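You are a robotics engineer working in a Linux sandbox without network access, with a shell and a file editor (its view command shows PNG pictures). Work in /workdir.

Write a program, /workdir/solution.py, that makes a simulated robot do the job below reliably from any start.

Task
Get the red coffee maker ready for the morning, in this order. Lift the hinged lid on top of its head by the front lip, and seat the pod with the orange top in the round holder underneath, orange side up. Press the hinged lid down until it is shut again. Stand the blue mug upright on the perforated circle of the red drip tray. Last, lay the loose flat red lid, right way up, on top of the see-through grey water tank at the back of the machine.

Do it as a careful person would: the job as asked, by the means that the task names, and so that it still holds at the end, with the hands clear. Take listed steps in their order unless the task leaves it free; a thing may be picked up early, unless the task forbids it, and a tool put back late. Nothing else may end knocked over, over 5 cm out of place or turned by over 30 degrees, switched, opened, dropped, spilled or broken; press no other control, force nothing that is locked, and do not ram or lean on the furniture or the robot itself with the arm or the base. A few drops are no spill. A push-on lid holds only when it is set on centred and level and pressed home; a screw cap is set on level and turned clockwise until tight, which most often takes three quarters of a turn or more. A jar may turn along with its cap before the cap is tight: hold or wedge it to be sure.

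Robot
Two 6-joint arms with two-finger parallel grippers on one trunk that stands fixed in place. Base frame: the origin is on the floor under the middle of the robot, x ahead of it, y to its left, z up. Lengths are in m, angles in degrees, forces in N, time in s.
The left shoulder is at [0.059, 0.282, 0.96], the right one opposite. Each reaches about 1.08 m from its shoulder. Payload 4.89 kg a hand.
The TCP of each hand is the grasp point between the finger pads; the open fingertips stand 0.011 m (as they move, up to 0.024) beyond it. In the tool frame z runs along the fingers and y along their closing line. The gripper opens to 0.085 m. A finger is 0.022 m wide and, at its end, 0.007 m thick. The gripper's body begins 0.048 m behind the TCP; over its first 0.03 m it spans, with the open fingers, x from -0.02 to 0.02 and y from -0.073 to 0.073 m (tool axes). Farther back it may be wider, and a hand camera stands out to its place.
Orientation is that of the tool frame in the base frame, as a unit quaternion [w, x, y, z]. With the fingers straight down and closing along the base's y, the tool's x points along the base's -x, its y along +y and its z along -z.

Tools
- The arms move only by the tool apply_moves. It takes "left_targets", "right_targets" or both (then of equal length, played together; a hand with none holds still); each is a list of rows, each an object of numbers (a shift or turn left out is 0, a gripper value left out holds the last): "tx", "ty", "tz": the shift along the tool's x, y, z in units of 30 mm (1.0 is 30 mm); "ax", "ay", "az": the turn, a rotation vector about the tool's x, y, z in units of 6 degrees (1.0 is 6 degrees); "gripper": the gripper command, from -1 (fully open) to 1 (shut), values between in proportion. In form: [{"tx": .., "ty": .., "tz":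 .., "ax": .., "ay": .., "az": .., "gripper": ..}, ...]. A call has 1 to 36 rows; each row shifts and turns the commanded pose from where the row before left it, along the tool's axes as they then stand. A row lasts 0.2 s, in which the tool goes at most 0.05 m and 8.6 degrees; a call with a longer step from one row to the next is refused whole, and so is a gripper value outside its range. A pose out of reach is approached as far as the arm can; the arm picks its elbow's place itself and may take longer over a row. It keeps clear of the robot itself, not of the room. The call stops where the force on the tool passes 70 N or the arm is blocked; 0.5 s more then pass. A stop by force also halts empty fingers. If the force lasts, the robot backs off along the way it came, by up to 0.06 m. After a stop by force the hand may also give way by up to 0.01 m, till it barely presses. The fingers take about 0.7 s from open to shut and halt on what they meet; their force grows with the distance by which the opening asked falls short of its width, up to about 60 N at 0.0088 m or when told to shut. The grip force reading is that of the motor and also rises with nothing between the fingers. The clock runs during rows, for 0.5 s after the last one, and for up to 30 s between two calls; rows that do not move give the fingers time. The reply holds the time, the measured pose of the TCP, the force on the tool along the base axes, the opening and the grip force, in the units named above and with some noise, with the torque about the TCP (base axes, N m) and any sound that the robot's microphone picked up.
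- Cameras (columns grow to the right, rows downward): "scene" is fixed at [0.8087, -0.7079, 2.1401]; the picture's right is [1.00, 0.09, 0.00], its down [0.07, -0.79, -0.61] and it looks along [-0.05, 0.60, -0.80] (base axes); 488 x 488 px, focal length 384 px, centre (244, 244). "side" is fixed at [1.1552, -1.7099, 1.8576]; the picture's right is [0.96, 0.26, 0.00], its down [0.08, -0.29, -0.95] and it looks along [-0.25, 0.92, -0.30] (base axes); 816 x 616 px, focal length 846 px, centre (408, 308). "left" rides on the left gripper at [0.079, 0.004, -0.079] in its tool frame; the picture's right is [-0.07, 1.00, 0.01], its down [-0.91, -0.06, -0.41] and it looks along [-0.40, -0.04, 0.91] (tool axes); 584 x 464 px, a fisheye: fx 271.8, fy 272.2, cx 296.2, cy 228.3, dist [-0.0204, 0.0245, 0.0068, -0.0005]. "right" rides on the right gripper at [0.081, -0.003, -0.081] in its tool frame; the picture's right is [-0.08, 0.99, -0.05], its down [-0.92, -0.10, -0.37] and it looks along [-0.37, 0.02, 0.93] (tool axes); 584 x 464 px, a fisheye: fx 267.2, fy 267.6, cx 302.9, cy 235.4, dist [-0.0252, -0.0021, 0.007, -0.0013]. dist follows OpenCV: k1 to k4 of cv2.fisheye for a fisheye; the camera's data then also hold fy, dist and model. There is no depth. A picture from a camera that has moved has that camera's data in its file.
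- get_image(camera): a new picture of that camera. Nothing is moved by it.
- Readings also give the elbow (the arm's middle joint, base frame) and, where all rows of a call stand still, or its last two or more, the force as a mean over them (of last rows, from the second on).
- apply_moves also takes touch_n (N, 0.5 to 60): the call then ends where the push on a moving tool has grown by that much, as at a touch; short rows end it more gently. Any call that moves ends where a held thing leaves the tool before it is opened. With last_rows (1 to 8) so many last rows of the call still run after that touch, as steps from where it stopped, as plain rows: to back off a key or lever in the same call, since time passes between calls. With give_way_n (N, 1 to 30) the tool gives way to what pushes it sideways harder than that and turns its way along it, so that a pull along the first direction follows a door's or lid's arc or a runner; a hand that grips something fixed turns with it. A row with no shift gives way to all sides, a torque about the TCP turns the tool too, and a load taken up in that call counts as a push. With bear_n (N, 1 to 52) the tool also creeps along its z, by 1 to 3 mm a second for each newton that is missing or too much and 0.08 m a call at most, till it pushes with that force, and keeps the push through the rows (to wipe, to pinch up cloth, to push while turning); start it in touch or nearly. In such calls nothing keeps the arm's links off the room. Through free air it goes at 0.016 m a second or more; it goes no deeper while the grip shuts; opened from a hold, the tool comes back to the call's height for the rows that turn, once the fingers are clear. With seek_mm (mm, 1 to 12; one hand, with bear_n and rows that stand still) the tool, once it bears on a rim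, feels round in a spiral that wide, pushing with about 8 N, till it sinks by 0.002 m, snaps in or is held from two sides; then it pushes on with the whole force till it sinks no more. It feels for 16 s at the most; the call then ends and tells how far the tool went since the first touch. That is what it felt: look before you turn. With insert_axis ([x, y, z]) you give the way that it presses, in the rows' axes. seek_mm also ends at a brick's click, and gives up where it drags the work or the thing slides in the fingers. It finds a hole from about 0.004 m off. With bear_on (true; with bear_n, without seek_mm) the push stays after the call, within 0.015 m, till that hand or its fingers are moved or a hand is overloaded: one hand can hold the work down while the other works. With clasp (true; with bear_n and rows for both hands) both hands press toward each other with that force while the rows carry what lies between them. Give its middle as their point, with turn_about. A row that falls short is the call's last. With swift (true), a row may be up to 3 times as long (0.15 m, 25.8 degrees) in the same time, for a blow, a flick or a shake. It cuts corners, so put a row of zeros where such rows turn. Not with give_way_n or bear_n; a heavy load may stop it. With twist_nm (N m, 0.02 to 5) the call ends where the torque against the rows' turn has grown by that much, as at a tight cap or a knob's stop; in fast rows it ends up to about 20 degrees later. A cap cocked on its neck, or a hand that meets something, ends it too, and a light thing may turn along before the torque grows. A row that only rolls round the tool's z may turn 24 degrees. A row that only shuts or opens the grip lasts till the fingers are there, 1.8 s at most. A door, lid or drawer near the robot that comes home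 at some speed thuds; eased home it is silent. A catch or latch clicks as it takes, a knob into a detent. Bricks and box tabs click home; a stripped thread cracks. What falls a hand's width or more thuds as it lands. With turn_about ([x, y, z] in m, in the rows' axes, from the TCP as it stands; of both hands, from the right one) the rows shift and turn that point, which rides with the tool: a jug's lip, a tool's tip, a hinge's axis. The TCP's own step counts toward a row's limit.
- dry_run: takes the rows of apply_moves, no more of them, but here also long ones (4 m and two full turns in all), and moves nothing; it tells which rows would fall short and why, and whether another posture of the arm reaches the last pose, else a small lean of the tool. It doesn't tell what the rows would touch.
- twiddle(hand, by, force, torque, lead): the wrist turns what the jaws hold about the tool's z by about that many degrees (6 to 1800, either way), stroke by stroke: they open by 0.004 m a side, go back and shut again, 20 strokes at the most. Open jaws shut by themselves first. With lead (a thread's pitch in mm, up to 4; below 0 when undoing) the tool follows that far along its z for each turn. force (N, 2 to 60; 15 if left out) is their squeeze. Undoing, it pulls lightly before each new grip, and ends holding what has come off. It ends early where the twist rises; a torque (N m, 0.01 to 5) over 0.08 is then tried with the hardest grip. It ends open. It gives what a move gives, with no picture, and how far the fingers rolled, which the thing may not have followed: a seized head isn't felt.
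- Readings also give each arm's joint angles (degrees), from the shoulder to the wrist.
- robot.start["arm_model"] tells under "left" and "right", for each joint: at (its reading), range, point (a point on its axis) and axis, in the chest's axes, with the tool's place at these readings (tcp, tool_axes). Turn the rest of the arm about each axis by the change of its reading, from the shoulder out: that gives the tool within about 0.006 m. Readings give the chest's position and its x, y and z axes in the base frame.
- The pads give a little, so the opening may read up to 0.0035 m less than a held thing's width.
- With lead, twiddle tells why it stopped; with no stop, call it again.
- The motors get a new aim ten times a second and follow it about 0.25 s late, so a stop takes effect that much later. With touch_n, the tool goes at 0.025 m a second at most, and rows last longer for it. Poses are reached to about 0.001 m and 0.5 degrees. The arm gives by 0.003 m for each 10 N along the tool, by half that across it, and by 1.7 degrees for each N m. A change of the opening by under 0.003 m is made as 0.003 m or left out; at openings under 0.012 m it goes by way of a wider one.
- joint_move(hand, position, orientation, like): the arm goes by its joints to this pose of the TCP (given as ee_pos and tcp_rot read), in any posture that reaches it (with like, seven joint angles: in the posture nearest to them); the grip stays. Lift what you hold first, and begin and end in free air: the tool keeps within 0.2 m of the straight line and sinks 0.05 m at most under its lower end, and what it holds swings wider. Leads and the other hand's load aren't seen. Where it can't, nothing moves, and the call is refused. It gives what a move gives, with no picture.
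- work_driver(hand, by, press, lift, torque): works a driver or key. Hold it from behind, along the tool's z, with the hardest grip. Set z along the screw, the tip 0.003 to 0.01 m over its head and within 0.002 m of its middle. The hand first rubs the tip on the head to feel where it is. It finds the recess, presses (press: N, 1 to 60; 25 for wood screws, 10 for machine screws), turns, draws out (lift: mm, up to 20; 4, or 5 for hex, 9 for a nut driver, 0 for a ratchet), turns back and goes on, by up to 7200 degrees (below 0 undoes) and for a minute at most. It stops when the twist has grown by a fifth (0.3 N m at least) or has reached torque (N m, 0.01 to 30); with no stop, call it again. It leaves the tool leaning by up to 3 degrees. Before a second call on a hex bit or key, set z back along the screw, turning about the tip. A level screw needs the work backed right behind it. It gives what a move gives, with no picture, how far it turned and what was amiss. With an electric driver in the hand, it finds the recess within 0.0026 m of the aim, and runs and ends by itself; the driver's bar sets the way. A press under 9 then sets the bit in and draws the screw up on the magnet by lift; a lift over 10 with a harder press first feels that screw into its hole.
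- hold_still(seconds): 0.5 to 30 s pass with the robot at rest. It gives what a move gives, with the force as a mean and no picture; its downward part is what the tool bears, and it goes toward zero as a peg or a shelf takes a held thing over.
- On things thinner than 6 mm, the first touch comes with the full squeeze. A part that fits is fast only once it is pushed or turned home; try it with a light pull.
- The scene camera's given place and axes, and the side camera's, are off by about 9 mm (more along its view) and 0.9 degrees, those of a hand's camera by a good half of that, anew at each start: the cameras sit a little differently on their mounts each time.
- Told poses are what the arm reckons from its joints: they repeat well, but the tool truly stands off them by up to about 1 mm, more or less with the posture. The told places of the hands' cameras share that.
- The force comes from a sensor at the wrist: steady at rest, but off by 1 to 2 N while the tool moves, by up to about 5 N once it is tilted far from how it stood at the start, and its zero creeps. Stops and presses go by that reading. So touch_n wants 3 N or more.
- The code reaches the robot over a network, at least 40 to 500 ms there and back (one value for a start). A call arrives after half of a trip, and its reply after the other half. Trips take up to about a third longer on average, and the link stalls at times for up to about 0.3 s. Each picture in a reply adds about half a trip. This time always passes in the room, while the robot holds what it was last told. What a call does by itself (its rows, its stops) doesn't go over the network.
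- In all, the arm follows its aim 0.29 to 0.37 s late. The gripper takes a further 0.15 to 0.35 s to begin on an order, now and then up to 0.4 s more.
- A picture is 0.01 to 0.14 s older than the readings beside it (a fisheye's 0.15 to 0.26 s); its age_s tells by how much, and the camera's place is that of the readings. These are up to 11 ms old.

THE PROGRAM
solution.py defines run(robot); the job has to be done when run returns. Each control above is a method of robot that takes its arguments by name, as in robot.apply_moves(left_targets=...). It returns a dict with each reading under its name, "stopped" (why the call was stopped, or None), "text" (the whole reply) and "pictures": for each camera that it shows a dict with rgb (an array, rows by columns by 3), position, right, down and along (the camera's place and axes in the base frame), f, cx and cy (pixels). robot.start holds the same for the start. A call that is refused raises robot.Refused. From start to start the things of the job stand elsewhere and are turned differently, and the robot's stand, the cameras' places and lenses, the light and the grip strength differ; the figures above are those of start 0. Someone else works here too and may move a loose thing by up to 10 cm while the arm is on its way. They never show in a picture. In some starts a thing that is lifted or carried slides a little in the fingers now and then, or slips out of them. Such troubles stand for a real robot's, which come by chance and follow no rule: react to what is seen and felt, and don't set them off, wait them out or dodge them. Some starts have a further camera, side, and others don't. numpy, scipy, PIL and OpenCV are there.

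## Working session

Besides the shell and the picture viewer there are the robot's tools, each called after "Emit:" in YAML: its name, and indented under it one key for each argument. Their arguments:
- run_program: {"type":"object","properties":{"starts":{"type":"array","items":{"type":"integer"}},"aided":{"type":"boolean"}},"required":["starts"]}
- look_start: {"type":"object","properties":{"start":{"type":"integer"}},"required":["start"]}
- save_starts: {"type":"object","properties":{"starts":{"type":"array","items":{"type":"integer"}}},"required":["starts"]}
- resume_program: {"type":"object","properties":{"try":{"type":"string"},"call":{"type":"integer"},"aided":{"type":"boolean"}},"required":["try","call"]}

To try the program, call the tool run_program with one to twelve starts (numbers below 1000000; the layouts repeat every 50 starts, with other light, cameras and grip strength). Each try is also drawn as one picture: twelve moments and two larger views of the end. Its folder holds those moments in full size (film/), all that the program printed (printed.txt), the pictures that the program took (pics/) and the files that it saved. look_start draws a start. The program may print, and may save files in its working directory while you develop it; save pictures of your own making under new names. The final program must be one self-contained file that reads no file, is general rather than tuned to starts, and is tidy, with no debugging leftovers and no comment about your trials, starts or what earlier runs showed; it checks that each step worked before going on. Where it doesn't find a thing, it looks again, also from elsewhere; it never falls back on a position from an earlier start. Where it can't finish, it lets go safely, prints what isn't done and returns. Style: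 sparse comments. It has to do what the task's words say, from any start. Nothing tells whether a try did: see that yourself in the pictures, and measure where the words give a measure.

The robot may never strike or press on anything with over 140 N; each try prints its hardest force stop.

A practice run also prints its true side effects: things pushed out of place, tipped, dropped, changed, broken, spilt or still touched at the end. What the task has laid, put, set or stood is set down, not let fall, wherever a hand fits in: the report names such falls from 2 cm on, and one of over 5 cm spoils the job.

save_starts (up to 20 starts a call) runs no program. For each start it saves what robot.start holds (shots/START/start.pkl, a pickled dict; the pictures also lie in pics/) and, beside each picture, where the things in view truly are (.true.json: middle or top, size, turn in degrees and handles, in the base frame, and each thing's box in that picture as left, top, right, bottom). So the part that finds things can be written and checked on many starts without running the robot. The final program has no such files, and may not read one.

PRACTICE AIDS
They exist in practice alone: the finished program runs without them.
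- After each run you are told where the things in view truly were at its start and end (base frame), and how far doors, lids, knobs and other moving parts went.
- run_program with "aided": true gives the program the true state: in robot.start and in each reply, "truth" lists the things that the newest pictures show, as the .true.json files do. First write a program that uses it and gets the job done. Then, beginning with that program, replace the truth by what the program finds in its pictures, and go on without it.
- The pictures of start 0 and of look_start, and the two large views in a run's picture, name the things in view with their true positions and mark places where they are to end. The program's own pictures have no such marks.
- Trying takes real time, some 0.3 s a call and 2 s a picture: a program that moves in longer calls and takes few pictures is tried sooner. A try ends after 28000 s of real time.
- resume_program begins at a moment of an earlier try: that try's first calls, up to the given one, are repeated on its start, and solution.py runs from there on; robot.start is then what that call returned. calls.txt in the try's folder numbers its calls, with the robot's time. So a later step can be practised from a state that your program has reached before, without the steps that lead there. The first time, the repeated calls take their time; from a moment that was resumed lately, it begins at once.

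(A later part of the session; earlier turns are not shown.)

```bash
cd /workdir/dev; wc -l parts/*.py; cat parts/70_carry.py
```

```text
   95 parts/00_head.py
  186 parts/10_kin.py
  108 parts/20_arm.py
  321 parts/30_vision.py
  271 parts/40_things.py
  214 parts/50_find.py
  353 parts/60_job.py
  381 parts/70_carry.py
 1929 total
    # ------------------------------------------------------------ carrying

    def carry_path(self, plan, thing, held, start, end):
        """Stretches of the held thing's poses from start to end, low over the counter for as long as may be."""
        arm, hand, balls = plan.arm, hand_balls(plan.grasp.width, tips=False), thing.balls()
        space, roomier = self.space(without=thing), self.space(without=thing, top=-0.03)

        def coordinates(T):
            return np.concatenate([T[:3, 3] * 100, np.degrees(rotvec(T[:3, :3] @ end[:3, :3].T))])

        def poses(line):
            T = np.tile(np.eye(4), (len(line), 1, 1))
            T[:, :3, 3] = line[:, :3] / 100
            T[:, :3, :3] = Rotation.from_rotvec(line[:, 3:], degrees=True).as_matrix() @ end[:3, :3]
            return T

        def clearance(line):
            T = poses(line)
            centres = balls[:, :3] @ T[:, :3, :3].transpose(0, 2, 1) + T[:, None, :3, 3]
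            return np.minimum(arm.rate(T @ inverse(held), space, hand)[0], (roomier.distance(centres) - balls[:, 3]).min(1))

        first, last = coordinates(start), coordinates(end)
        if (clearance(np.array([first, last])) < (-0.02, -0.004)).any():
            return []
        stops = [first, last]
        if abs(last[2] - first[2]) > 10:
            bottom, top = sorted(stops, key=lambda stop: stop[2])
            outward = unit((arm.kin.base - top[:3] / 100) * (1, 1, 0))
            for distance in (0, 11, 14, 17, 22):
                high = top + np.concatenate([outward * distance, np.zeros(3)])
                low = np.concatenate([high[:2], bottom[2:3], high[3:]])
                if clearance(line_between(low, high)).min() > 0.024:
                    stops[1:1] = (low, high) if top is last else (high, low)
                    break
        lower = np.min(stops, 0) - (15, 15, 0, 0, 0, 25)
        upper = np.max(stops, 0) + (15, 15, 18, 0, 0, 25)
        stretches = []
        for a, b in zip(stops, stops[1:]):
            corners = find_path(clearance, a, b, lower, upper, 0.022)
            if corners is None:
                return []
            line = np.vstack([line_between(c, d)[1:] for c, d in zip(corners, corners[1:])])
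            stretches += np.array_split(poses(line), len(line) // 8 + 1)
        return stretches

    def plans(self, thing, source, goals):
        """The ways to take the thing and set it down at one of the goals, best first."""
        space, grasps, goals, plans = self.space(without=thing), thing.grasps(), np.array(goals), []
        roomier, lift, rise = self.space(thing, top=-0.03), self.lift_at(thing, source), self.lift_at(thing, goals[0])

        def rate(arm, poses, width, height):
            stages = np.stack([poses, poses @ pose((0, 0, -HOVER)), pose(UP * height) @ poses], 1)
            usable = np.flatnonzero(np.abs(poses[:, 2, 1]) < 0.22)
            usable = usable[(arm.kin.slack(arm.kin.solve(stages[usable])) > 4).reshape(-1, 3).all(1)]
            hand = np.vstack([hand_balls(width, tips=False), hand_balls(width + WIDER, tips=False)[5:]])
            clear, q = arm.rate(stages[usable], space, hand)
            clear, q = clear.reshape(-1, 3).min(1), q.reshape(-1, 3, 6)
            cost = 5 * shortfall(clear, 0.02) + 5 * shortfall(arm.kin.slack(q).min(1), 18)
            good = (clear > 0.002) & (np.ptp(q, axis=1).max(1) < 50)
            return usable[good], cost[good], q[good, 0]

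        for arm in self.arms.values():
            for width in sorted({grasp.width for grasp in grasps}):
                alike = [grasp for grasp in grasps if grasp.width == width]
                tools = np.array([grasp.T for grasp in alike])
                picks, pick_cost, pick_q = rate(arm, source @ tools, width, lift)
                tips = np.array([apply(T, fingertips(width + WIDER)) for T in source @ tools[picks]]).reshape(-1, 8, 3)
                pick_cost += 8 * shortfall(np.maximum(roomier.distance(tips).min(1), 0), 0.003) * (not self.raised(source))
                for end, cost, q in zip(*rate(arm, (goals[None] @ tools[picks, None]).reshape(-1, 4, 4), width, rise)):
                    i, goal = divmod(end, len(goals))
                    grasp, swing = alike[picks[i]], np.abs(q - pick_q[i]).max()
                    if swing < 170:
                        plans.append(Plan(grasp.cost + pick_cost[i] + cost + swing / 90, arm, grasp, goals[goal]))
        return sorted(plans, key=lambda plan: plan.cost)

    def plan_transfer(self, thing, source, goals):
        plans = self.plans(thing, source, goals)
        for plan in plans[:3] + plans[3::max(len(plans) // 12, 1)][:6]:
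            if self.carry_path(plan, thing, inverse(plan.grasp.T), self.over(thing, source), self.over(thing, plan.goal)):
                return plan
        return None

    def free_spots(self, thing, spots):
        """Those of the poses on the counter where the thing has room."""
        space, balls = self.space(without=thing), thing.balls()
        outline = np.vstack([ball[:3] * (1, 1, 0) + CIRCLE[::3] * ball[3] + UP * 0.025 for ball in balls])
        return [spot for spot in spots if self.machine.on_counter(apply(spot, outline), 0.055)
                and space.distance(apply(spot, outline)).min() > 0.024]

    def stopovers(self, thing):
        m = self.machine
        places = apply(m.along_counter, np.array(list(product((-0.2, -0.12, -0.04), (-0.3, -0.4, -0.5), (0,)))) * m.scale)
        return self.free_spots(thing, [pose(place, turn(UP, yaw)) for place in places for yaw in thing.stopover_yaws])

    def plan_righting(self, pod):
        """The way to stand the fallen pod up on a free spot, or else to lay it so that this can be done next."""
        spots = sorted(self.stopovers(pod), key=lambda spot: apart(spot, pod.T)[0])[:4]
        plan = self.plan_transfer(pod, pod.T, [T for spot in spots for T in spun(spot, pod.yaws)])
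        if plan and plan.cost < 6:
            return plan
        for spot in spots:
            handy = [T for T in spot @ pod.lying if any(p.cost < 4 for p in self.plans(pod, T, spun(spot, pod.yaws)))]
            laying = handy and self.plan_transfer(pod, pod.T, [U for T in handy for U in spun(T, pod.yaws)])
            if laying and laying.cost < min(plan.cost if plan else 9, 9):
                return laying
        return plan if plan and plan.cost < 9 else None

    def drag_out(self, thing):
        """Draws a thing that the fingers can't get round into the open, under their shut tips."""
        space, roomier = self.space(without=thing), self.space(without=thing, top=-0.1)
        middle = apply(thing.T, UP * thing.height / 2)
        way = max(CIRCLE, key=lambda way: roomier.distance(middle + np.outer((0.01, 0.025, 0.04, 0.06), way)).sum()) * 0.06
        crest = np.array([*middle[:2], apply(thing.T, thing.body)[:, 2].max()])
        poses = [pose(crest - min(fingertips(0) * (1, 0, 1) @ R.T, key=lambda corner: corner[2]), R)
                 for R in (tool_axes(azimuth, tilt, 180) for azimuth in range(0, 360, 15) for tilt in (15, 30, 45, 60))]
        courses = np.array([[backed(shifted(T, UP * 0.008), HOVER), shifted(T, UP * 0.008), T, shifted(T, way)] for T in poses])
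        clear = {arm: arm.rate(courses, space, hand_balls(0, tips=False))[0].reshape(-1, 4).min(1) for arm in self.arms.values()}
        arm = max(clear, key=lambda arm: clear[arm].max())
        if clear[arm].max() > 0.002:
            hover, above, contact, _ = courses[clear[arm].argmax()]
            self.park(arm.other)
            arm.travel(hover, self.space(), gap=0)
            if not arm.follow([above], 0.025, touch_n=5) and arm.follow([shifted(contact, -UP * 0.012)], 0.005, touch_n=4):
                self.note("PUT drag", arm.force, (arm.tcp[:3, 3] - contact[:3, 3]) * 1000)
                arm.follow([shifted(arm.tcp, way)], 0.025, touch_n=12)
            arm.follow([backed(shifted(arm.tcp, UP * 0.008), HOVER)], 0.05)

    def plan_stopover(self, thing, goals, limit):
        """The way to a free spot on the counter from which the thing gets to its goal at under that cost."""
        ranked = []
        for spot in self.stopovers(thing):
            onward = [plan for plan in self.plans(thing, spot, goals)[:1] if plan.cost < limit]
            alike = spun(spot, thing.symmetry)
            there = onward and self.plans(thing, thing.T, alike)[:1]
            if there:
                ranked.append((2 * onward[0].cost + there[0].cost, alike))
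        for _, alike in sorted(ranked, key=lambda entry: entry[0])[:8]:
            plan = self.plan_transfer(thing, thing.T, alike)
            if plan and self.plan_transfer(thing, plan.goal, goals):
                return plan
        return None

    def cover_for(self, thing):
        """What may hide the thing, or can't be told from it by its colour."""
        m = self.machine
        if thing is self.mug and np.linalg.norm(thing.T[:3, 3] - self.tray.circle()) < 0.08:
            return m.parts()[1:3]
        return m.parts() + m.bulk() + self.tray.parts() if thing.colour == "red" else []

    def still_there(self, arm, thing, within):
        """The thing's pose in a new picture, or None if it is not where it was."""
        view = self.picture(arm.side)
        if thing.fallen() or not thing.shows_well(view):
            return thing.T
        fit = fit_standing(thing, thing.T, [view], self.cover_for(thing), (22, 15, 10, 6, 4, 3), resize=False)
        self.note("hover", fit, apart(fit.T, thing.T))
        if fit.share > 0.6 * thing.least_share and apart(fit.T, thing.T)[0] < within:
            return fit.T
        if thing.missed_at is not None and apart(thing.missed_at, thing.T)[0] < 0.006:
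            return thing.T  # found here again since, so it only shows badly from this side
        thing.missed_at = thing.T
        return None

    def pick(self, plan, thing):
        arm, grasp = plan.arm, plan.grasp
        self.park(arm.other)
        arm.travel(backed(thing.T @ grasp.T, HOVER), self.space(), gap=grasp.width + WIDER)
        hover, seen = arm.tcp, self.still_there(arm, thing, 0.012)
        if seen is None:
            raise Trouble(f"the {thing.name} is no longer where it was")
        thing.T = seen if thing is self.tank_lid else pose(seen[:3, 3], thing.T[:3, :3])
        self.note("pick", thing)
        arm.follow([backed(thing.T @ grasp.T, 0.045), thing.T @ grasp.T], 0.025, touch_n=5)
        self.note("down", arm.force, apart(arm.tcp, thing.T @ grasp.T))
        if apart(arm.tcp, thing.T @ grasp.T)[0] > 0.005 or self.still_there(arm, thing, 0.007) is None:
            arm.follow([hover], 0.08)
            raise Trouble(f"the fingers did not get round the {thing.name}")
        thing.held = inverse(arm.tcp) @ thing.T
        arm.grip(grasp.width - thing.squeeze)
        self.note("gripped", arm.gap, arm.read("gripper_force"), arm.force)
        self.check_hold(plan, thing)
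        thing.first_hold = thing.held
        arm.follow([shifted(arm.tcp, UP * self.lift_at(thing, thing.T))], 0.06)
        self.check_hold(plan, thing)

    def raised(self, T):
        return T[2, 3] > self.machine.counter + (0.025 if lean_of(T) < 120 else 0.06)

    def lift_at(self, thing, T):
        return thing.rise if self.raised(T) else LIFT

    def over(self, thing, T):
        return shifted(T, UP * self.lift_at(thing, T))

    def check_hold(self, plan, thing):
        """Measures how the thing sits in the fingers; gives the picture."""
        arm = plan.arm
        thing.T = arm.tcp @ thing.held
        view = self.picture(arm.side)
        pinch = pose(apply(arm.tcp, UP * (tip_reach(plan.grasp.width) - 0.01)), turn(UP, heading(arm.tcp[:, 1]) - 90))
        fit = fit_pose(thing, thing.T, [view], self.cover_for(thing), pinch, thing.play)
        self.note("hold", fit, fit.values * np.repeat([1000, 1], 3), arm.gap, arm, (thing, fit.T))
        seen = fit.share > 0.6 * thing.least_share and thing.shows_well(view)
        if arm.gap < 0.001 or (not seen and arm.gap < plan.grasp.width - thing.squeeze + 0.001):
            self.release(plan, thing)
            raise Trouble(f"the {thing.name} is not in the hand")
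        if seen:
            thing.T, thing.held = fit.T, inverse(arm.tcp) @ fit.T
        return view

    def carry(self, plan, thing, end, fussy=False):
        """Takes the held thing over end, the last stretch by feel; gives a picture from there.

        If fussy, it gives up where the thing has slid in the fingers and the counter is nearer than the end.
        """
        arm, view = plan.arm, None
        for _ in range(3):
            stretches = self.carry_path(plan, thing, thing.held, thing.T, self.over(thing, end))
            for i, stretch in enumerate(stretches):
                ahead = 0.02 * sum(map(len, stretches[i:]))
                if fussy and thing.has_slid() and ahead > thing.T[2, 3] - self.machine.counter + 0.1:
                    return None
                path = [arm.tcp, *stretch @ inverse(thing.held)]
                stopped = arm.follow(path, 0.025, 20, touch_n=6) if stretch is stretches[-1] else arm.follow(path, 0.15, 30)
                if stopped:
                    passed = int(np.argmin([apart(T, arm.tcp)[0] for T in path]))
                    arm.follow([path[max(passed - 1, 0)]], 0.04)
                view = self.check_hold(plan, thing)
                if stopped:
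                    self.note("carry stopped", stopped)
                    break
            else:
                return view if stretches else None
        return None

    def lower(self, arm, thing, goal, offsets=()):
        """Lowers the thing until it bears; where it bears too early, tries the offsets beside the goal."""
        def above(height):
            return shifted(goal @ pose((*offset, 0)), UP * height) @ inverse(thing.held)

        drop = thing.drop * self.raised(goal)
        for offset in ((0, 0), *offsets):
            height = max(thing.T[2, 3] - goal[2, 3], drop + 0.005) + 0.003 * any(offset)
            arm.follow([shifted(arm.tcp, UP * 0.003 * any(offset)), above(height)], 0.03)
            if not arm.follow([above(drop + 0.009)], 0.02, touch_n=5):
                arm.follow([above(drop - 0.004)], 0.005, touch_n=3.5)
            thing.T = arm.tcp @ thing.held
            self.note("lowered", self.reply["stopped"], arm.force, (thing.T[:3, 3] - goal[:3, 3]) * 1000, thing)
            if thing.T[2, 3] - goal[2, 3] < 2 * drop + 0.0045 or arm.gap < 0.001:
                return

    def put_down(self, plan, thing):
        """Lowers the held thing to the nearest free spot on the counter."""
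        below = pose((*thing.T[:2, 3], self.machine.counter), turn(UP, heading(thing.T[:, 0])))
        spots = [below] + [shifted(below, way * far) for far in (0.03, 0.06, 0.1, 0.15, 0.21, 0.28) for way in CIRCLE[::4]]
        for spot in self.free_spots(thing, spots):
            tool = spot @ inverse(thing.held)
            clear, _ = plan.arm.rate([tool, backed(tool, HOVER)], self.space(without=thing),
                                     hand_balls(plan.grasp.width + WIDER, tips=False))
            if clear.min() > 0.005 and self.carry(plan, thing, spot):
                self.lower(plan.arm, thing, spot)
                return
        plan.arm.follow([shifted(plan.arm.tcp, UP * (self.machine.counter - thing.T[2, 3]))], 0.025, touch_n=5)
        thing.T = plan.arm.tcp @ thing.held

    def release(self, plan, thing):
        thing.held = None
        plan.arm.grip(plan.grasp.width + 0.7 * WIDER)
        plan.arm.follow([backed(plan.arm.tcp, HOVER)], 0.06)

    def transfer(self, thing, goal_now, fussy):
        """Takes the thing to goal_now(view), or to a stopover if no good grasp leads there."""
        goal = goal_now()
        goals = spun(goal, thing.yaws)
        plan = direct = None if thing.fallen() else self.plan_transfer(thing, thing.T, goals)
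        if thing.fallen():
            plan = self.plan_righting(thing)
        elif direct is None or direct.cost > 5.5:
            plan = self.plan_stopover(thing, goals, direct.cost - 2 if direct else np.inf) or direct
        if plan is None:
            if thing is not self.mug and not self.raised(thing.T):
                self.drag_out(thing)
            raise Trouble(f"no grasp takes the {thing.name} to its place")
        self.note("plan", thing.name, plan.cost, plan.arm.side, plan is not direct, 180 - lean_of(plan.grasp.T), plan.grasp.width)
        self.plan = plan
        self.pick(plan, thing)
        view = self.carry(plan, thing, plan.goal, fussy)
        if view is None:
            self.note("PUT DOWN")
            self.put_down(plan, thing)
        elif plan is direct:
            self.lower(plan.arm, thing, goal_now(view) @ inverse(goal) @ plan.goal, thing.offsets)
        else:
            self.lower(plan.arm, thing, plan.goal)
        self.release(plan, thing)

    def pod_goal(self, view=None):
        if view is not None:
            self.recheck_machine([view], placed(self.pod.T, self.pod.parts(None)))
        return pose(self.machine.at(Machine.HOLDER), self.machine.T[:3, :3])

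    def tray_is_gone(self, view):
        mug = [apply(self.mug.T, np.vstack([ball[:3] + 1.2 * ball[3] * BALL for ball in self.mug.balls()]))]
        shown = view.paint(self.tray.parts()) > view.hidden(self.machine.parts() + mug)
        return view.mask("red")[shown].sum() < 0.7 * shown.sum()

    def mug_goal(self, view=None):
        if view is not None and self.tray_is_gone(view) and self.tray_is_gone(self.picture("scene")):
            self.let_go()
            self.recheck_tray()
            raise Trouble("the drip tray is no longer where it was")
        return pose(self.tray.circle(), self.machine.T[:3, :3])

    def tank_goal(self, view=None):
        return pose(self.machine.at(Machine.TANK_TOP - UP * TankLid.SKIRT), self.machine.T[:3, :3])

    def inspect(self, thing, goal):
        """Measures the thing at its goal; tells whether it is there at all."""
        arm, target = self.plan.arm, goal[:3, 3] + UP * thing.seen_at
        views = [self.picture(arm.side)]
        views += filter(None, (self.look_from_base(target, elevation, 0.24, swing, [arm]) for swing, elevation in thing.sights))
        thing.T = pose(goal[:3, 3], turn(UP, heading(thing.T[:, 0])))
        fit = fit_pose(thing, thing.T, views, self.cover_for(thing), pose(target), (0.01, 0.01, 0.005, 6, 6, 6))
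        self.note("inspect", fit, (fit.T[:3, 3] - goal[:3, 3]) * 1000, (thing, fit.T))
        thing.T = fit.T
        return fit.share > 0.6 * thing.least_share

    def bring(self, thing, goal_now):
        at_goal, why = False, f"the {thing.name} does not sit right"
        for attempt in range(10):
            if not at_goal:
                self.locate(thing)
            try:
                self.transfer(thing, goal_now, fussy=attempt < 7)
            except Trouble as trouble:
                why = str(trouble)
                self.note("TROUBLE", why)
                self.let_go()
            goal = goal_now()
            at_goal = apart(thing.T, goal)[0] < 0.08 and self.inspect(thing, goal)
            if at_goal and thing.sits_at(goal):
                return
        raise Trouble(why)

    def let_go(self):
        for thing in self.things:
            if thing.held is not None:
                self.put_down(self.plan, thing)
                self.release(self.plan, thing)

    def clear_hands(self):
        for step in (self.let_go, *(partial(self.park, arm) for arm in self.arms.values())):
            try:
                step()
            except Trouble as trouble:
                print(f"A hand is not clear: {trouble}")

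    def steps(self):
        return [("find the coffee maker", self.survey),
                ("lift the hinged lid", self.open_lid),
                ("seat the pod", lambda: self.bring(self.pod, self.pod_goal)),
                ("shut the hinged lid", self.shut_lid),
                ("stand the mug on the tray", self.stand_mug),
                ("lay the lid on the tank", lambda: self.bring(self.tank_lid, self.tank_goal))]

    def stand_mug(self):
        self.recheck_tray()
        self.bring(self.mug, self.mug_goal)

    def work(self):
        steps, setbacks = self.steps(), 0
        while steps and setbacks < 3:
            try:
                steps[0][1]()
                steps, setbacks = steps[1:], 0
            except Trouble as trouble:
                print(f"Could not {steps[0][0]}: {trouble}")
                setbacks += 1
                self.clear_hands()
        self.clear_hands()
        print("Not done: " + ", ".join(name for name, _ in steps) if steps else "The coffee maker is ready.")
```

```bash
cd /workdir/dev; cat parts/60_job.py; cat x_dbg.py run_part.py build.sh
```

```text
# ---------------------------------------------------------------- the job

def shortfall(value, wanted):
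    """0 at or above the wanted value, rising to 1 at zero."""
    return np.clip(1 - value / wanted, 0, None) ** 2


def backed(T, distance):
    return T @ pose((0, 0, -distance))


class Job:
    def __init__(self, robot):
        self.robot = robot
        self.reply = dict(robot.start)
        self.mounts = {name: np.zeros(6) for name in robot.start["pictures"]}
        self.arms = {side: Arm(side, self) for side in SIDES}
        self.machine = self.tray = self.main = self.plan = None
        self.things = []
        self.caution, self.clicks = 0.0, 0

    def call(self, control, **arguments):
        try:
            reply = getattr(self.robot, control)(**arguments)
        except self.robot.Refused as refusal:
            raise Trouble(f"{control} was refused: {refusal}") from refusal
        self.reply.update(reply)
        self.clicks += "click" in reply["text"]
        return reply

    def space(self, without=None, lid=True, top=0.0):
        """What to keep clear of; top lowers the counter."""
        space = Space()
        chest = pose(self.reply["chest position"])
        space.add(chest, (-0.2, -0.6, -1.0), (0.2, 0.6, -0.14))
        space.add(chest, (-0.2, -0.1, -1.0), (0.1, 0.1, 0.75))
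        space.extra = self.caution
        if self.machine is not None:
            self.machine.add_to(space, lid, top)
            self.tray.add_to(space)
        for thing in self.things:
            if thing is not without and thing.T is not None:
                thing.add_to(space)
        return space

    def park(self, arm):
        if np.abs(arm.joints[1:5] - REST[1:5]).max() > 3:
            options = np.array([(swing, *REST[1:]) for swing in (-10, -25, 5, -40)])
            clear = arm.clearance(options, self.space(), alone=True)
            arm.travel(options[np.argmax(np.minimum(clear, 0.06))], self.space())

    def nearest_arms(self, point):
        return sorted(self.arms.values(), key=lambda arm: np.linalg.norm(arm.kin.base - point))

    # ------------------------------------------------------------ looking

    def picture(self, name):
        picture = self.call("get_image", camera=name)["pictures"][name]
        balls = []
        for arm in self.arms.values():
            centres, radii = arm.kin.balls(arm.joints, hand_balls(arm.gap))
            balls += list(np.column_stack([centres[0], radii + 0.005])[:ARM_BALLS + 3 if arm.side == name else None])
        arm = self.arms.get(name)
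        return View(name, picture, self.mounts[name], arm and arm.tcp, arm and arm.gap, balls)

    def viewpoint(self, arm, target, azimuth, elevation, distance, margin=0.035, unlike=()):
        """(cost, joint angles) for the reachable view of the target that is nearest to the wanted one."""
        wanted = level(azimuth) * np.cos(np.radians(elevation)) + UP * np.sin(np.radians(elevation))
        rolls = np.array([pose(R=turn(UP, roll) @ turn((1, 0, 0), -11)) for roll in range(0, 360, 30)]) @ inverse(arm.eye)
        poses, costs = [], []
        for a in azimuth + np.array([0, -15, 15, -32, 32, -55, 55]):
            for e in np.clip(elevation + np.array([0, -12, 12, -26]), 0, 85):
                R = tool_axes(a + 180, 90 - e)
                for factor in (1.0, 0.85, 1.25, 1.6):
                    poses.append(pose(target - R[:, 2] * distance * factor, R) @ rolls)
                    costs += [np.linalg.norm(R[:, 2] + wanted) * 3 + abs(np.log(factor)) * 4] * len(rolls)
        poses = np.vstack(poses)
        clear, q = arm.rate(poses, self.space(), hand_balls(FULL_GAP))
        costs = costs + np.abs(q - arm.joints).max(1) / 150 + shortfall(arm.kin.slack(q), 12)
        for view in unlike:
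            costs += np.clip(poses[:, :3, 0] @ view.tcp[:3, 0], 0, 1) * 1.2
        costs[clear < margin] = np.inf
        return costs.min(), q[np.argmin(costs)]

    def look(self, arm, target, azimuth, elevation, distance, **options):
        """A picture of the target from about that direction, or None if the arm can't get there."""
        cost, q = self.viewpoint(arm, target, azimuth, elevation, distance, **options)
        if not np.isfinite(cost):
            return None
        self.park(arm.other)
        arm.travel(q, self.space(), gap=FULL_GAP)
        return self.picture(arm.side)

    def look_from_base(self, target, elevation, distance, swing=0.0, arms=None, **options):
        for arm in arms or self.nearest_arms(target):
            view = self.look(arm, target, heading(arm.kin.base - target) + swing, elevation, distance, **options)
            if view is not None:
                return view
        return None

    def first_sight(self):
        for _ in range(2):
            for name in ("scene", "side", *SIDES):
                if name in self.mounts:
                    view = self.picture(name)
                    machine = guess_machine(view)
                    if machine is not None:
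                        return machine, view
            for arm in self.arms.values():
                self.park(arm)
        raise Trouble("no camera shows the coffee maker")

    def survey(self):
        """Measures the machine and the tray, and with them how the cameras truly sit."""
        rough = [self.picture(side) for side in SIDES]
        for view in rough:
            view.mount[:] = mount_from_fingers(view)
        expected = {name: mount.copy() for name, mount in self.mounts.items()}
        machine, first = self.first_sight()
        machine, views, middle = place_machine(machine, rough + [first], first), [], (0.02, -0.02, 0.17)
        self.main = arm = self.nearest_arms(machine.at(middle))[0]
        for swing, elevation in ((-10, 30), (45, 35), (-20, 10), (5, 58), (55, 15)):
            self.machine, self.tray = machine, Tray(machine)
            self.caution = (0.06, 0.035, 0.02)[min(len(views), 2)]
            view = self.look_from_base(machine.at(middle), elevation, 0.32 + 3 * self.caution, swing, [arm], unlike=views[-2:])
            views += [view] if view else []
            if len(views) <= 2:
                machine = place_machine(machine, views + rough + [first] * (len(views) < 2))
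            if len(views) == 2:
                machine = find_lid_angle(machine, views)
        if len(views) < 2:
            raise Trouble("no hand can get a view of the coffee maker")
        machine = find_lid_angle(place_machine(machine, views), views)
        aim_camera(first, machine)
        views, tray = views + rough + [first], Tray(machine)
        for reaches in ((16, 12, 9, 7, 5), (8, 5, 4, 3, 2.5, 2.5)):
            machine, fit = fit_machine(machine, tray, views, [0.03, 0.03, 0.03, 8.0, 0.04, 5.0], reaches, expected)
            tray, _ = fit_tray(machine, Tray(machine), views, search=True)
        self.machine, self.tray = machine, tray
        self.note("survey", fit)
        if fit.share < 0.35:
            raise Trouble("the pictures don't fit the coffee maker's shape")
        self.caution = 0.0
        self.things = self.pod, self.mug, self.tank_lid = [kind(machine.scale) for kind in (Pod, Mug, TankLid)]
        for thing in self.things:
            fits = [fit for view in views if (fit := find_thing(thing, view, machine, tray))]
            if fits:
                thing.T = max(fits, key=lambda fit: fit.count).T

    def recheck_machine(self, views, cover=(), lid_moved=False):
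        """It stands loose, so its place is measured anew."""
        if lid_moved:
            self.machine = find_lid_angle(self.machine, views)
        for reaches, spread in (((7, 5, 3, 2.5), 0.001), ((35, 25, 18, 12, 8, 5, 3, 2.5), 0.02)):
            spreads = [spread, spread, 1e-5, 400 * spread, 1e-5, 4.0]
            machine, fit = fit_machine(self.machine, self.tray, views, spreads, reaches, cover=cover)
            if fit.share > 0.45:
                self.machine = machine
                self.note("recheck", fit)
                return
        self.note("recheck failed", fit)

    def recheck_tray(self):
        views = [self.look_from_base(self.tray.circle(), 35, 0.3, swing, [self.main]) for swing in (0, 35)]
        tray, fit = fit_tray(self.machine, self.tray, [*filter(None, views), self.picture("scene")], search=True)
        self.note("tray", fit, (tray.circle() - self.tray.circle()) * 1000)
        if fit.share > 0.35:
            self.tray = tray

    def check_lid(self):
        """The hinged lid's angle."""
        target = self.machine.at((0, -0.04, 0.28))
        view = self.look(self.main, target, self.machine.yaw - 155, 12, 0.3)
        self.recheck_machine([self.picture("scene"), view or self.picture(self.main.side)], lid_moved=True)
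        return self.machine.angle

    def notice_moves(self, view, but):
        for thing in self.things[self.things.index(but) + 1:]:
            fit = find_thing(thing, view, self.machine, self.tray)
            if fit and (thing.T is None or apart(fit.T, thing.T)[0] > 0.025 and fit.share > 1.4 * thing.least_share):
                self.note("NOTICED", thing.name, fit, (thing, fit.T))
                thing.T = fit.T

    def likely_places(self, thing):
        for name in ("scene", *SIDES):
            view = self.picture(name)
            self.notice_moves(view, thing)
            fit = find_thing(thing, view, self.machine, self.tray)
            if fit:
                yield fit.T[:3, 3]
            if name == "scene" and thing.T is not None:
                yield thing.T[:3, 3]
            yield from hints(thing, view, self.machine, self.tray)[:2]
        for v in (-0.35, -0.65, -0.95, -0.1, 0.2):
            yield apply(self.machine.along_counter, np.array([-0.12, v, 0]) * self.machine.scale)

    def locate_fallen(self, view):
        pod = self.pod
        pixel = spot_fallen(pod, view, self.machine, self.space(without=pod))
        if pixel is None:
            return False
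        middles = [view.on_plane(pixel, z + pod.height / 2) for z in (self.machine.counter, self.tray.circle()[2])]
        pod.T = pose(middles[0])
        views = [self.look_from_base(middles[0], elevation, 0.23, swing) for swing, elevation in ((-50, 45), (0, 75), (50, 45))]
        score, pod.T = fit_fallen(pod, [view, *filter(None, views)], middles - UP * pod.height / 2)
        self.note("LYING", score * 100, pod)
        return score > 0.45

    def locate(self, thing):
        """Finds the thing on the counter and measures it from close by."""
        for tries, place in enumerate(self.likely_places(thing)):
            swing = (0, 35, -35)[tries % 3]
            for _ in range(2):
                target = np.array([*place[:2], self.machine.counter + thing.seen_at])
                view = self.look_from_base(target, 48, 0.29, swing)
                fit = view and find_thing(thing, view, self.machine, self.tray)
                if not fit:
                    break
                thing.T, moved, place = fit.T, np.linalg.norm((fit.T[:3, 3] - place)[:2]), fit.T[:3, 3]
                if moved < 0.08:
                    break
            if fit:
                if thing is self.mug:
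                    views = [view] + [self.look_from_base(target, elevation, 0.28, swing + 35, [self.arms[view.name]]) or view
                                      for elevation in (25, 78)]
                    fit = fit_standing(thing, fit.T, views[:2], [], (9, 6, 4, 3, 2.5))
                    thing.size = fit.size
                    thing.T = turn_to_handle(thing, fit.T, views + [self.picture("scene")])
                self.note("located", fit, thing)
                return
            if view and thing is self.pod and self.locate_fallen(view):
                return
        thing.T = None
        raise Trouble(f"the {thing.name} is nowhere to be seen")

    # ------------------------------------------------------------ the hinged lid

    def best_course(self, courses, gap):
        """Of the courses (cost, lid angles, tool poses), the poses that the arm follows with most ease."""
        m, arm, best = self.machine, self.main, (np.inf, None)
        space, hand, lid = self.space(lid=False), hand_balls(gap, tips=False), Space()
        lid.add(np.eye(4), (-0.049, -0.124, 0.297), (0.049, 0.0, 0.345), 0.025, m.scale)
        for cost, angles, poses in courses:
            clear, q = arm.rate([backed(poses[0], 0.05), *poses, backed(poses[-1], 0.05)], space, hand)
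            if clear.min() < 0.004 or np.abs(np.diff(q, axis=0)).max() > 50:
                continue
            off_lid = min((lid.distance(apply(inverse(m.lid_frame(angle)) @ T, hand[:5, :3])) - hand[:5, 3]).min()
                          for angle, T in zip(angles, poses))
            cost += 2 * shortfall(arm.kin.slack(q).min(), 12) + 2 * shortfall(min(off_lid, clear.min()), 0.02)
            if off_lid > 0.004 and cost < best[0]:
                best = cost, poses
        if best[1] is None:
            raise Trouble("the hinged lid is out of reach")
        self.note("course", best[0])
        return best[1]

    def sweeps(self, point, contact, rolls, angles, pitches):
        """Courses that keep a point of the fingers on a point of the lid while it turns.

        The tool comes in from the front left and is pitched about the hinge's direction;
        pitches holds (first, last, cost) options. contact gives the finger point from the tool's axes.
        """
        m = self.machine
        places = [apply(m.lid_frame(angle), point * m.scale) for angle in angles]
        for azimuth, roll, (first, last, cost) in product(range(20, 101, 10), rolls, pitches):
            R = tool_axes(azimuth, 90, roll)
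            poses = [pose(place, m.T[:3, :3] @ turn((-1, 0, 0), pitch) @ R) @ pose(-contact(R))
                     for place, pitch in zip(places, np.linspace(first, last, len(angles)))]
            yield cost + abs(azimuth - 70) / 30, angles, poses

    def reach_in(self, poses, gap):
        """Brings the fingers to the lid; tells whether they got there."""
        arm = self.main
        self.park(arm.other)
        arm.travel(backed(poses[0], 0.05), self.space(), gap=gap)
        arm.follow([backed(poses[0], 0.01)], 0.025, touch_n=5)
        arm.follow(poses, 0.008, touch_n=5)
        self.note("in", arm.force, apart(arm.tcp, poses[-1]))
        return apart(arm.tcp, poses[-1])[0] < 0.004

    def lift_lip(self, higher):
        """Slips one finger under the lip, twists it to free the catch (a pull would tip the machine) and lifts."""
        m, gap, twist = self.machine, 0.08, 45.0
        first = m.angle * (m.angle > 1.5)
        angles = [first, first, *np.linspace(first, 41, 9)]
        stages = [(0.003, 0.0005, 0), (0.011, 0.002, 0)] + [(0.011, 0.002, twist)] * 9

        def course(azimuth, roll):
            R = tool_axes(azimuth, 90, roll)
            edge = (m.RECESS - m.RECESS_RADIUS * R[:, 2]) * m.scale + UP * higher
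            lower_tip = pose((0, -np.sign(R[2, 1]) * (gap / 2 + 0.0035), tip_reach(gap)))
            poses = [m.lid_frame(angle) @ pose(edge + depth * R[:, 2] + up * UP, R @ turn(UP, -twisted)) @ inverse(lower_tip)
                     for angle, (depth, up, twisted) in zip(angles, stages)]
            return abs(azimuth - 52) / 10, angles, poses

        poses = self.best_course((course(*way) for way in product((42, 47, 52, 57), (-90, 90))), gap)
        if self.reach_in(poses[:2], gap):
            fingertip = apply(poses[1], (0, -np.sign(poses[1][2, 1]) * (gap / 2 + 0.0035), 0))
            about = pose(fingertip, poses[1][:3, :3])
            self.main.follow([about @ pose(R=turn(UP, -part)) @ inverse(about) @ poses[1]
                              for part in np.linspace(0, twist, 16)], 0.02, 12)
            self.note("twisted", self.main.force)
            self.main.follow(poses[3:], 0.02, touch_n=10)
            self.note("swept", self.main.force, apart(self.main.tcp, poses[-1]))

    def raise_lid(self):
        """Pushes the half open lid on from below its lip."""
        def on_tips(R):
            return np.array([0.009 * R[1, 0] / max(abs(R[1, 0]), 0.2), -0.002 * np.sign(R[2, 1]), tip_reach(0)])

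        pitches = [(pitch, pitch, abs(pitch - 10) / 20) for pitch in (10, 0, -10)]
        angles = np.linspace(self.machine.angle - 4, 76, 9)
        poses = self.best_course(self.sweeps(Machine.LIP, on_tips, (-90, 90), angles, pitches), 0)
        if self.reach_in(poses[:1], 0):
            self.main.follow(poses[1:], 0.025, touch_n=8)

    def open_lid(self):
        for higher in (0, 0.0015, -0.0015, 0.003, -0.003, 0, 0):
            if self.machine.angle > 69:
                return
            if self.machine.angle < 25:
                self.lift_lip(higher)
            else:
                self.raise_lid()
            self.main.follow([backed(self.main.tcp, 0.05)], 0.06)
            self.check_lid()
        raise Trouble("the hinged lid does not open")

    def shut_lid(self):
        """Leads the lid down with the side of the shut fingers and presses until the catch takes."""
        def on_side(R):
            return np.array([-np.sign(R[2, 0]) * (0.011 + Machine.BAR_RADIUS * self.machine.scale), 0, tip_reach(0) - 0.015])

        arm = self.main
        for step in (0.002, 0.004, 0.007):
            m, clicks = self.machine, self.clicks
            pitches = [(max(m.angle + lead, 5), 5, (27 - lead) / 25) for lead in (22, 7, -8, -23, -35)]
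            poses = self.best_course(self.sweeps(m.BAR, on_side, (0, 180), np.linspace(m.angle + 7, 5, 14), pitches), 0)
            stopped = not self.reach_in(poses[:1], 0) or arm.follow(poses[1:], 0.025, touch_n=12)
            pushed = np.zeros(3)
            while not stopped and self.clicks == clicks and pushed[2] > -0.06:
                shift = arm.force * (1e-4, 1e-4, 0) * (arm.force[2] > 15) - UP * step
                stopped = arm.follow([shifted(arm.tcp, shift)])
                pushed += shift
            self.note("pressed", arm.force, pushed * 1000, (arm.tcp[:3, 3] - poses[-1][:3, 3]) * 1000)
            if not stopped:  # the arm has given way, so its aim lies deeper than it reads
                arm.follow([shifted(arm.tcp, -pushed)], 0.03)
            self.note("eased", arm.force)
            arm.follow([shifted(arm.tcp, UP * 0.014), backed(shifted(arm.tcp, UP * 0.017), 0.05)], 0.05)
            if self.check_lid() < (0.8 if self.clicks == clicks else 2.0):
                return
        raise Trouble("the hinged lid does not stay shut")

import pickle, time, traceback
np.set_printoptions(precision=4,suppress=True,linewidth=200)
NAMES={'pod':'mild coffee pod','mug':'mug','tank lid':'water tank lid'}
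class DJob(Job):
    def __init__(self,robot):
        self.truth={}; self.shots=[]; self.ncall=0; self.logf=open('log.txt','w'); self.take(robot.start); self.events=[]
        super().__init__(robot)
    def take(self,r):
        t=r.get('truth') or []
        if isinstance(t,dict): t=t.get('things',[])
        seen=set()
        for x in t:
            if x['name'] in seen: continue
            if x['name']=='mug' and 'mug' in self.truth and np.abs(np.sort(x['size'])-np.sort(self.mugsize)).max()>0.0015 and x['tilt']==0 and np.linalg.norm(np.array(x['centre'])-self.truth['mug']['centre'])>0.1: continue
            if x['name']=='mug' and 'mug' not in self.truth: self.mugsize=x['size']
            seen.add(x['name']); self.truth[x['name']]=x
    def call(self,control,**kw):
        self.ncall+=1
        r=super().call(control,**kw); self.take(r)
        for l in r['text'].split('\n'):
            if any(w in l for w in ('sound','click','thud','heard')): self.note('SOUND',l)
        if 'out of reach' in r['text']: self.note('REACH',[l for l in r['text'].split('\n') if 'out of reach' in l][0])
        if r.get('stopped') and 'as much as was asked' not in r['stopped']: self.note('STOP',r['stopped'])
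        return r
    def picture(self,name):
        v=super().picture(name); v.index=len(self.shots)
        self.shots.append(dict(name=name,picture=self.reply['pictures'][name],tcp=v.tcp,gap=v.gap,arms=v.arms,truth=dict(self.truth),call=self.ncall,
            machine=None if self.machine is None else self.machine.values,tray=None if self.tray is None else self.tray.values,things=[(t.T,t.size) for t in self.things]))
        return v
    def err(self,th,T):
        t=self.truth.get(NAMES[th.name])
        if t is None or T is None: return f'{th.name} at {np.round(T[:3,3],3)} lean {lean_of(T):.0f} {th.size}' if T is not None else ''
        c=apply(T,(0.02*th.k if th.name=='mug' else 0,0,th.height/2)); dy=wrap(heading(T[:,0])-t['yaw'])
        return f"{th.name} err {np.round((c-t['centre'])*1000,1)} yaw {0 if th.name=='pod' else wrap(2*dy)/2 if th.name!='mug' else dy:.1f} lean {lean_of(T):.1f}/{t['tilt']}"+(f" size {np.round((th.size*(2,1)-t['size'][1:])*1000,1)}" if th.name=='mug' else '')
    def note(self,what,*a):
        out=[]
        for x in a:
            if isinstance(x,Fit): out.append(f'fit {x.share:.2f}/{x.count}')
            elif isinstance(x,Arm):
                th=a[-1][0]; t=self.truth.get(NAMES[th.name])
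                if t:
                    c=apply(inverse(x.tcp),t['centre'])
                    if self.lastnote=='gripped': self.c0=c
                    out.append(f'SLID {np.linalg.norm(c-self.c0)*1000:.1f}' if np.linalg.norm(c-self.c0)>0.0025 else '')
            elif isinstance(x,Thing): out.append(self.err(x,x.T))
            elif isinstance(x,tuple) and len(x) and isinstance(x[0],Thing): out.append(self.err(*x))
            elif isinstance(x,str): out.append('TOUCH' if 'as much as was asked' in x else x[:160])
            elif x is None or isinstance(x,(bool,np.bool_)): out.append(str(x))
            else: out.append(' '.join(str(np.round(np.array(x,float),4 if np.abs(x).min()<0.1 and np.size(x)<3 else 1)).split()))
        if what in ('survey','recheck','recheck failed'):
            m=self.machine; L=self.truth.get('coffee maker lid')
            out.append(f'angle {m.angle:.1f}')
            if L: out.append(f"/{L['now']} err {np.round((m.at(m.HINGE)-L['pivot'])*1000,1)} yaw {wrap(m.yaw-heading(-np.array(L['axis']))):.1f}")
            elif what!='survey': out.append(f'moved {np.round((m.values-self.m0)[[0,1,3]]*(1000,1000,1),1)}')
            if what=='survey':
                self.m0=m.values
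                if L: out.append(f"z0 {(m.counter-self.truth['mug']['foot_top_z'][0])*1000:.1f} circle {np.round((self.tray.circle()-self.truth['drip tray']['top'])*1000,1)}")
                else: out.append(str(m.values))
        self.lastnote=what
        print(f"[{self.ncall} p{len(self.shots)-1} {self.reply['t']:.0f}s]",what,*out,file=self.logf,flush=True)

def run(robot):
    job=DJob(robot)
    try:
        job.work()
    except Exception:
        print(traceback.format_exc()[-90:]); print(traceback.format_exc()[-700:],file=job.logf,flush=True)
    T=job.truth
    if T:
        try:
            mug=T['mug']; c=np.array(mug['centre'])-level(mug['yaw'])*(job.mugsize[0]-job.mugsize[1])/2
            d=lambda a,b: round(float(np.hypot(*(np.array(a)-b)[:2])*1000),1)
            job.note('FINAL',f"lid {T['coffee maker lid']['now']} mug {d(c,T['drip tray']['top'])}/{mug['tilt']} tank {d(T['water tank lid']['centre'],T['coffee maker water tank']['centre'])}/{T['water tank lid']['tilt']} yaw {wrap(job.machine.yaw-job.m0[3]):.1f}")
        except Exception as e: job.note('FINAL',repr(e))
    pickle.dump(dict(shots=job.shots,mounts=job.mounts),open('shots.pkl','wb'))


def run(robot):
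    Job(robot).work()
#!/bin/bash
# usage: build.sh file...   (concatenates into solution.py)
cd /workdir/dev; cat "$@" > /workdir/solution.py; python3 -m py_compile /workdir/solution.py
```

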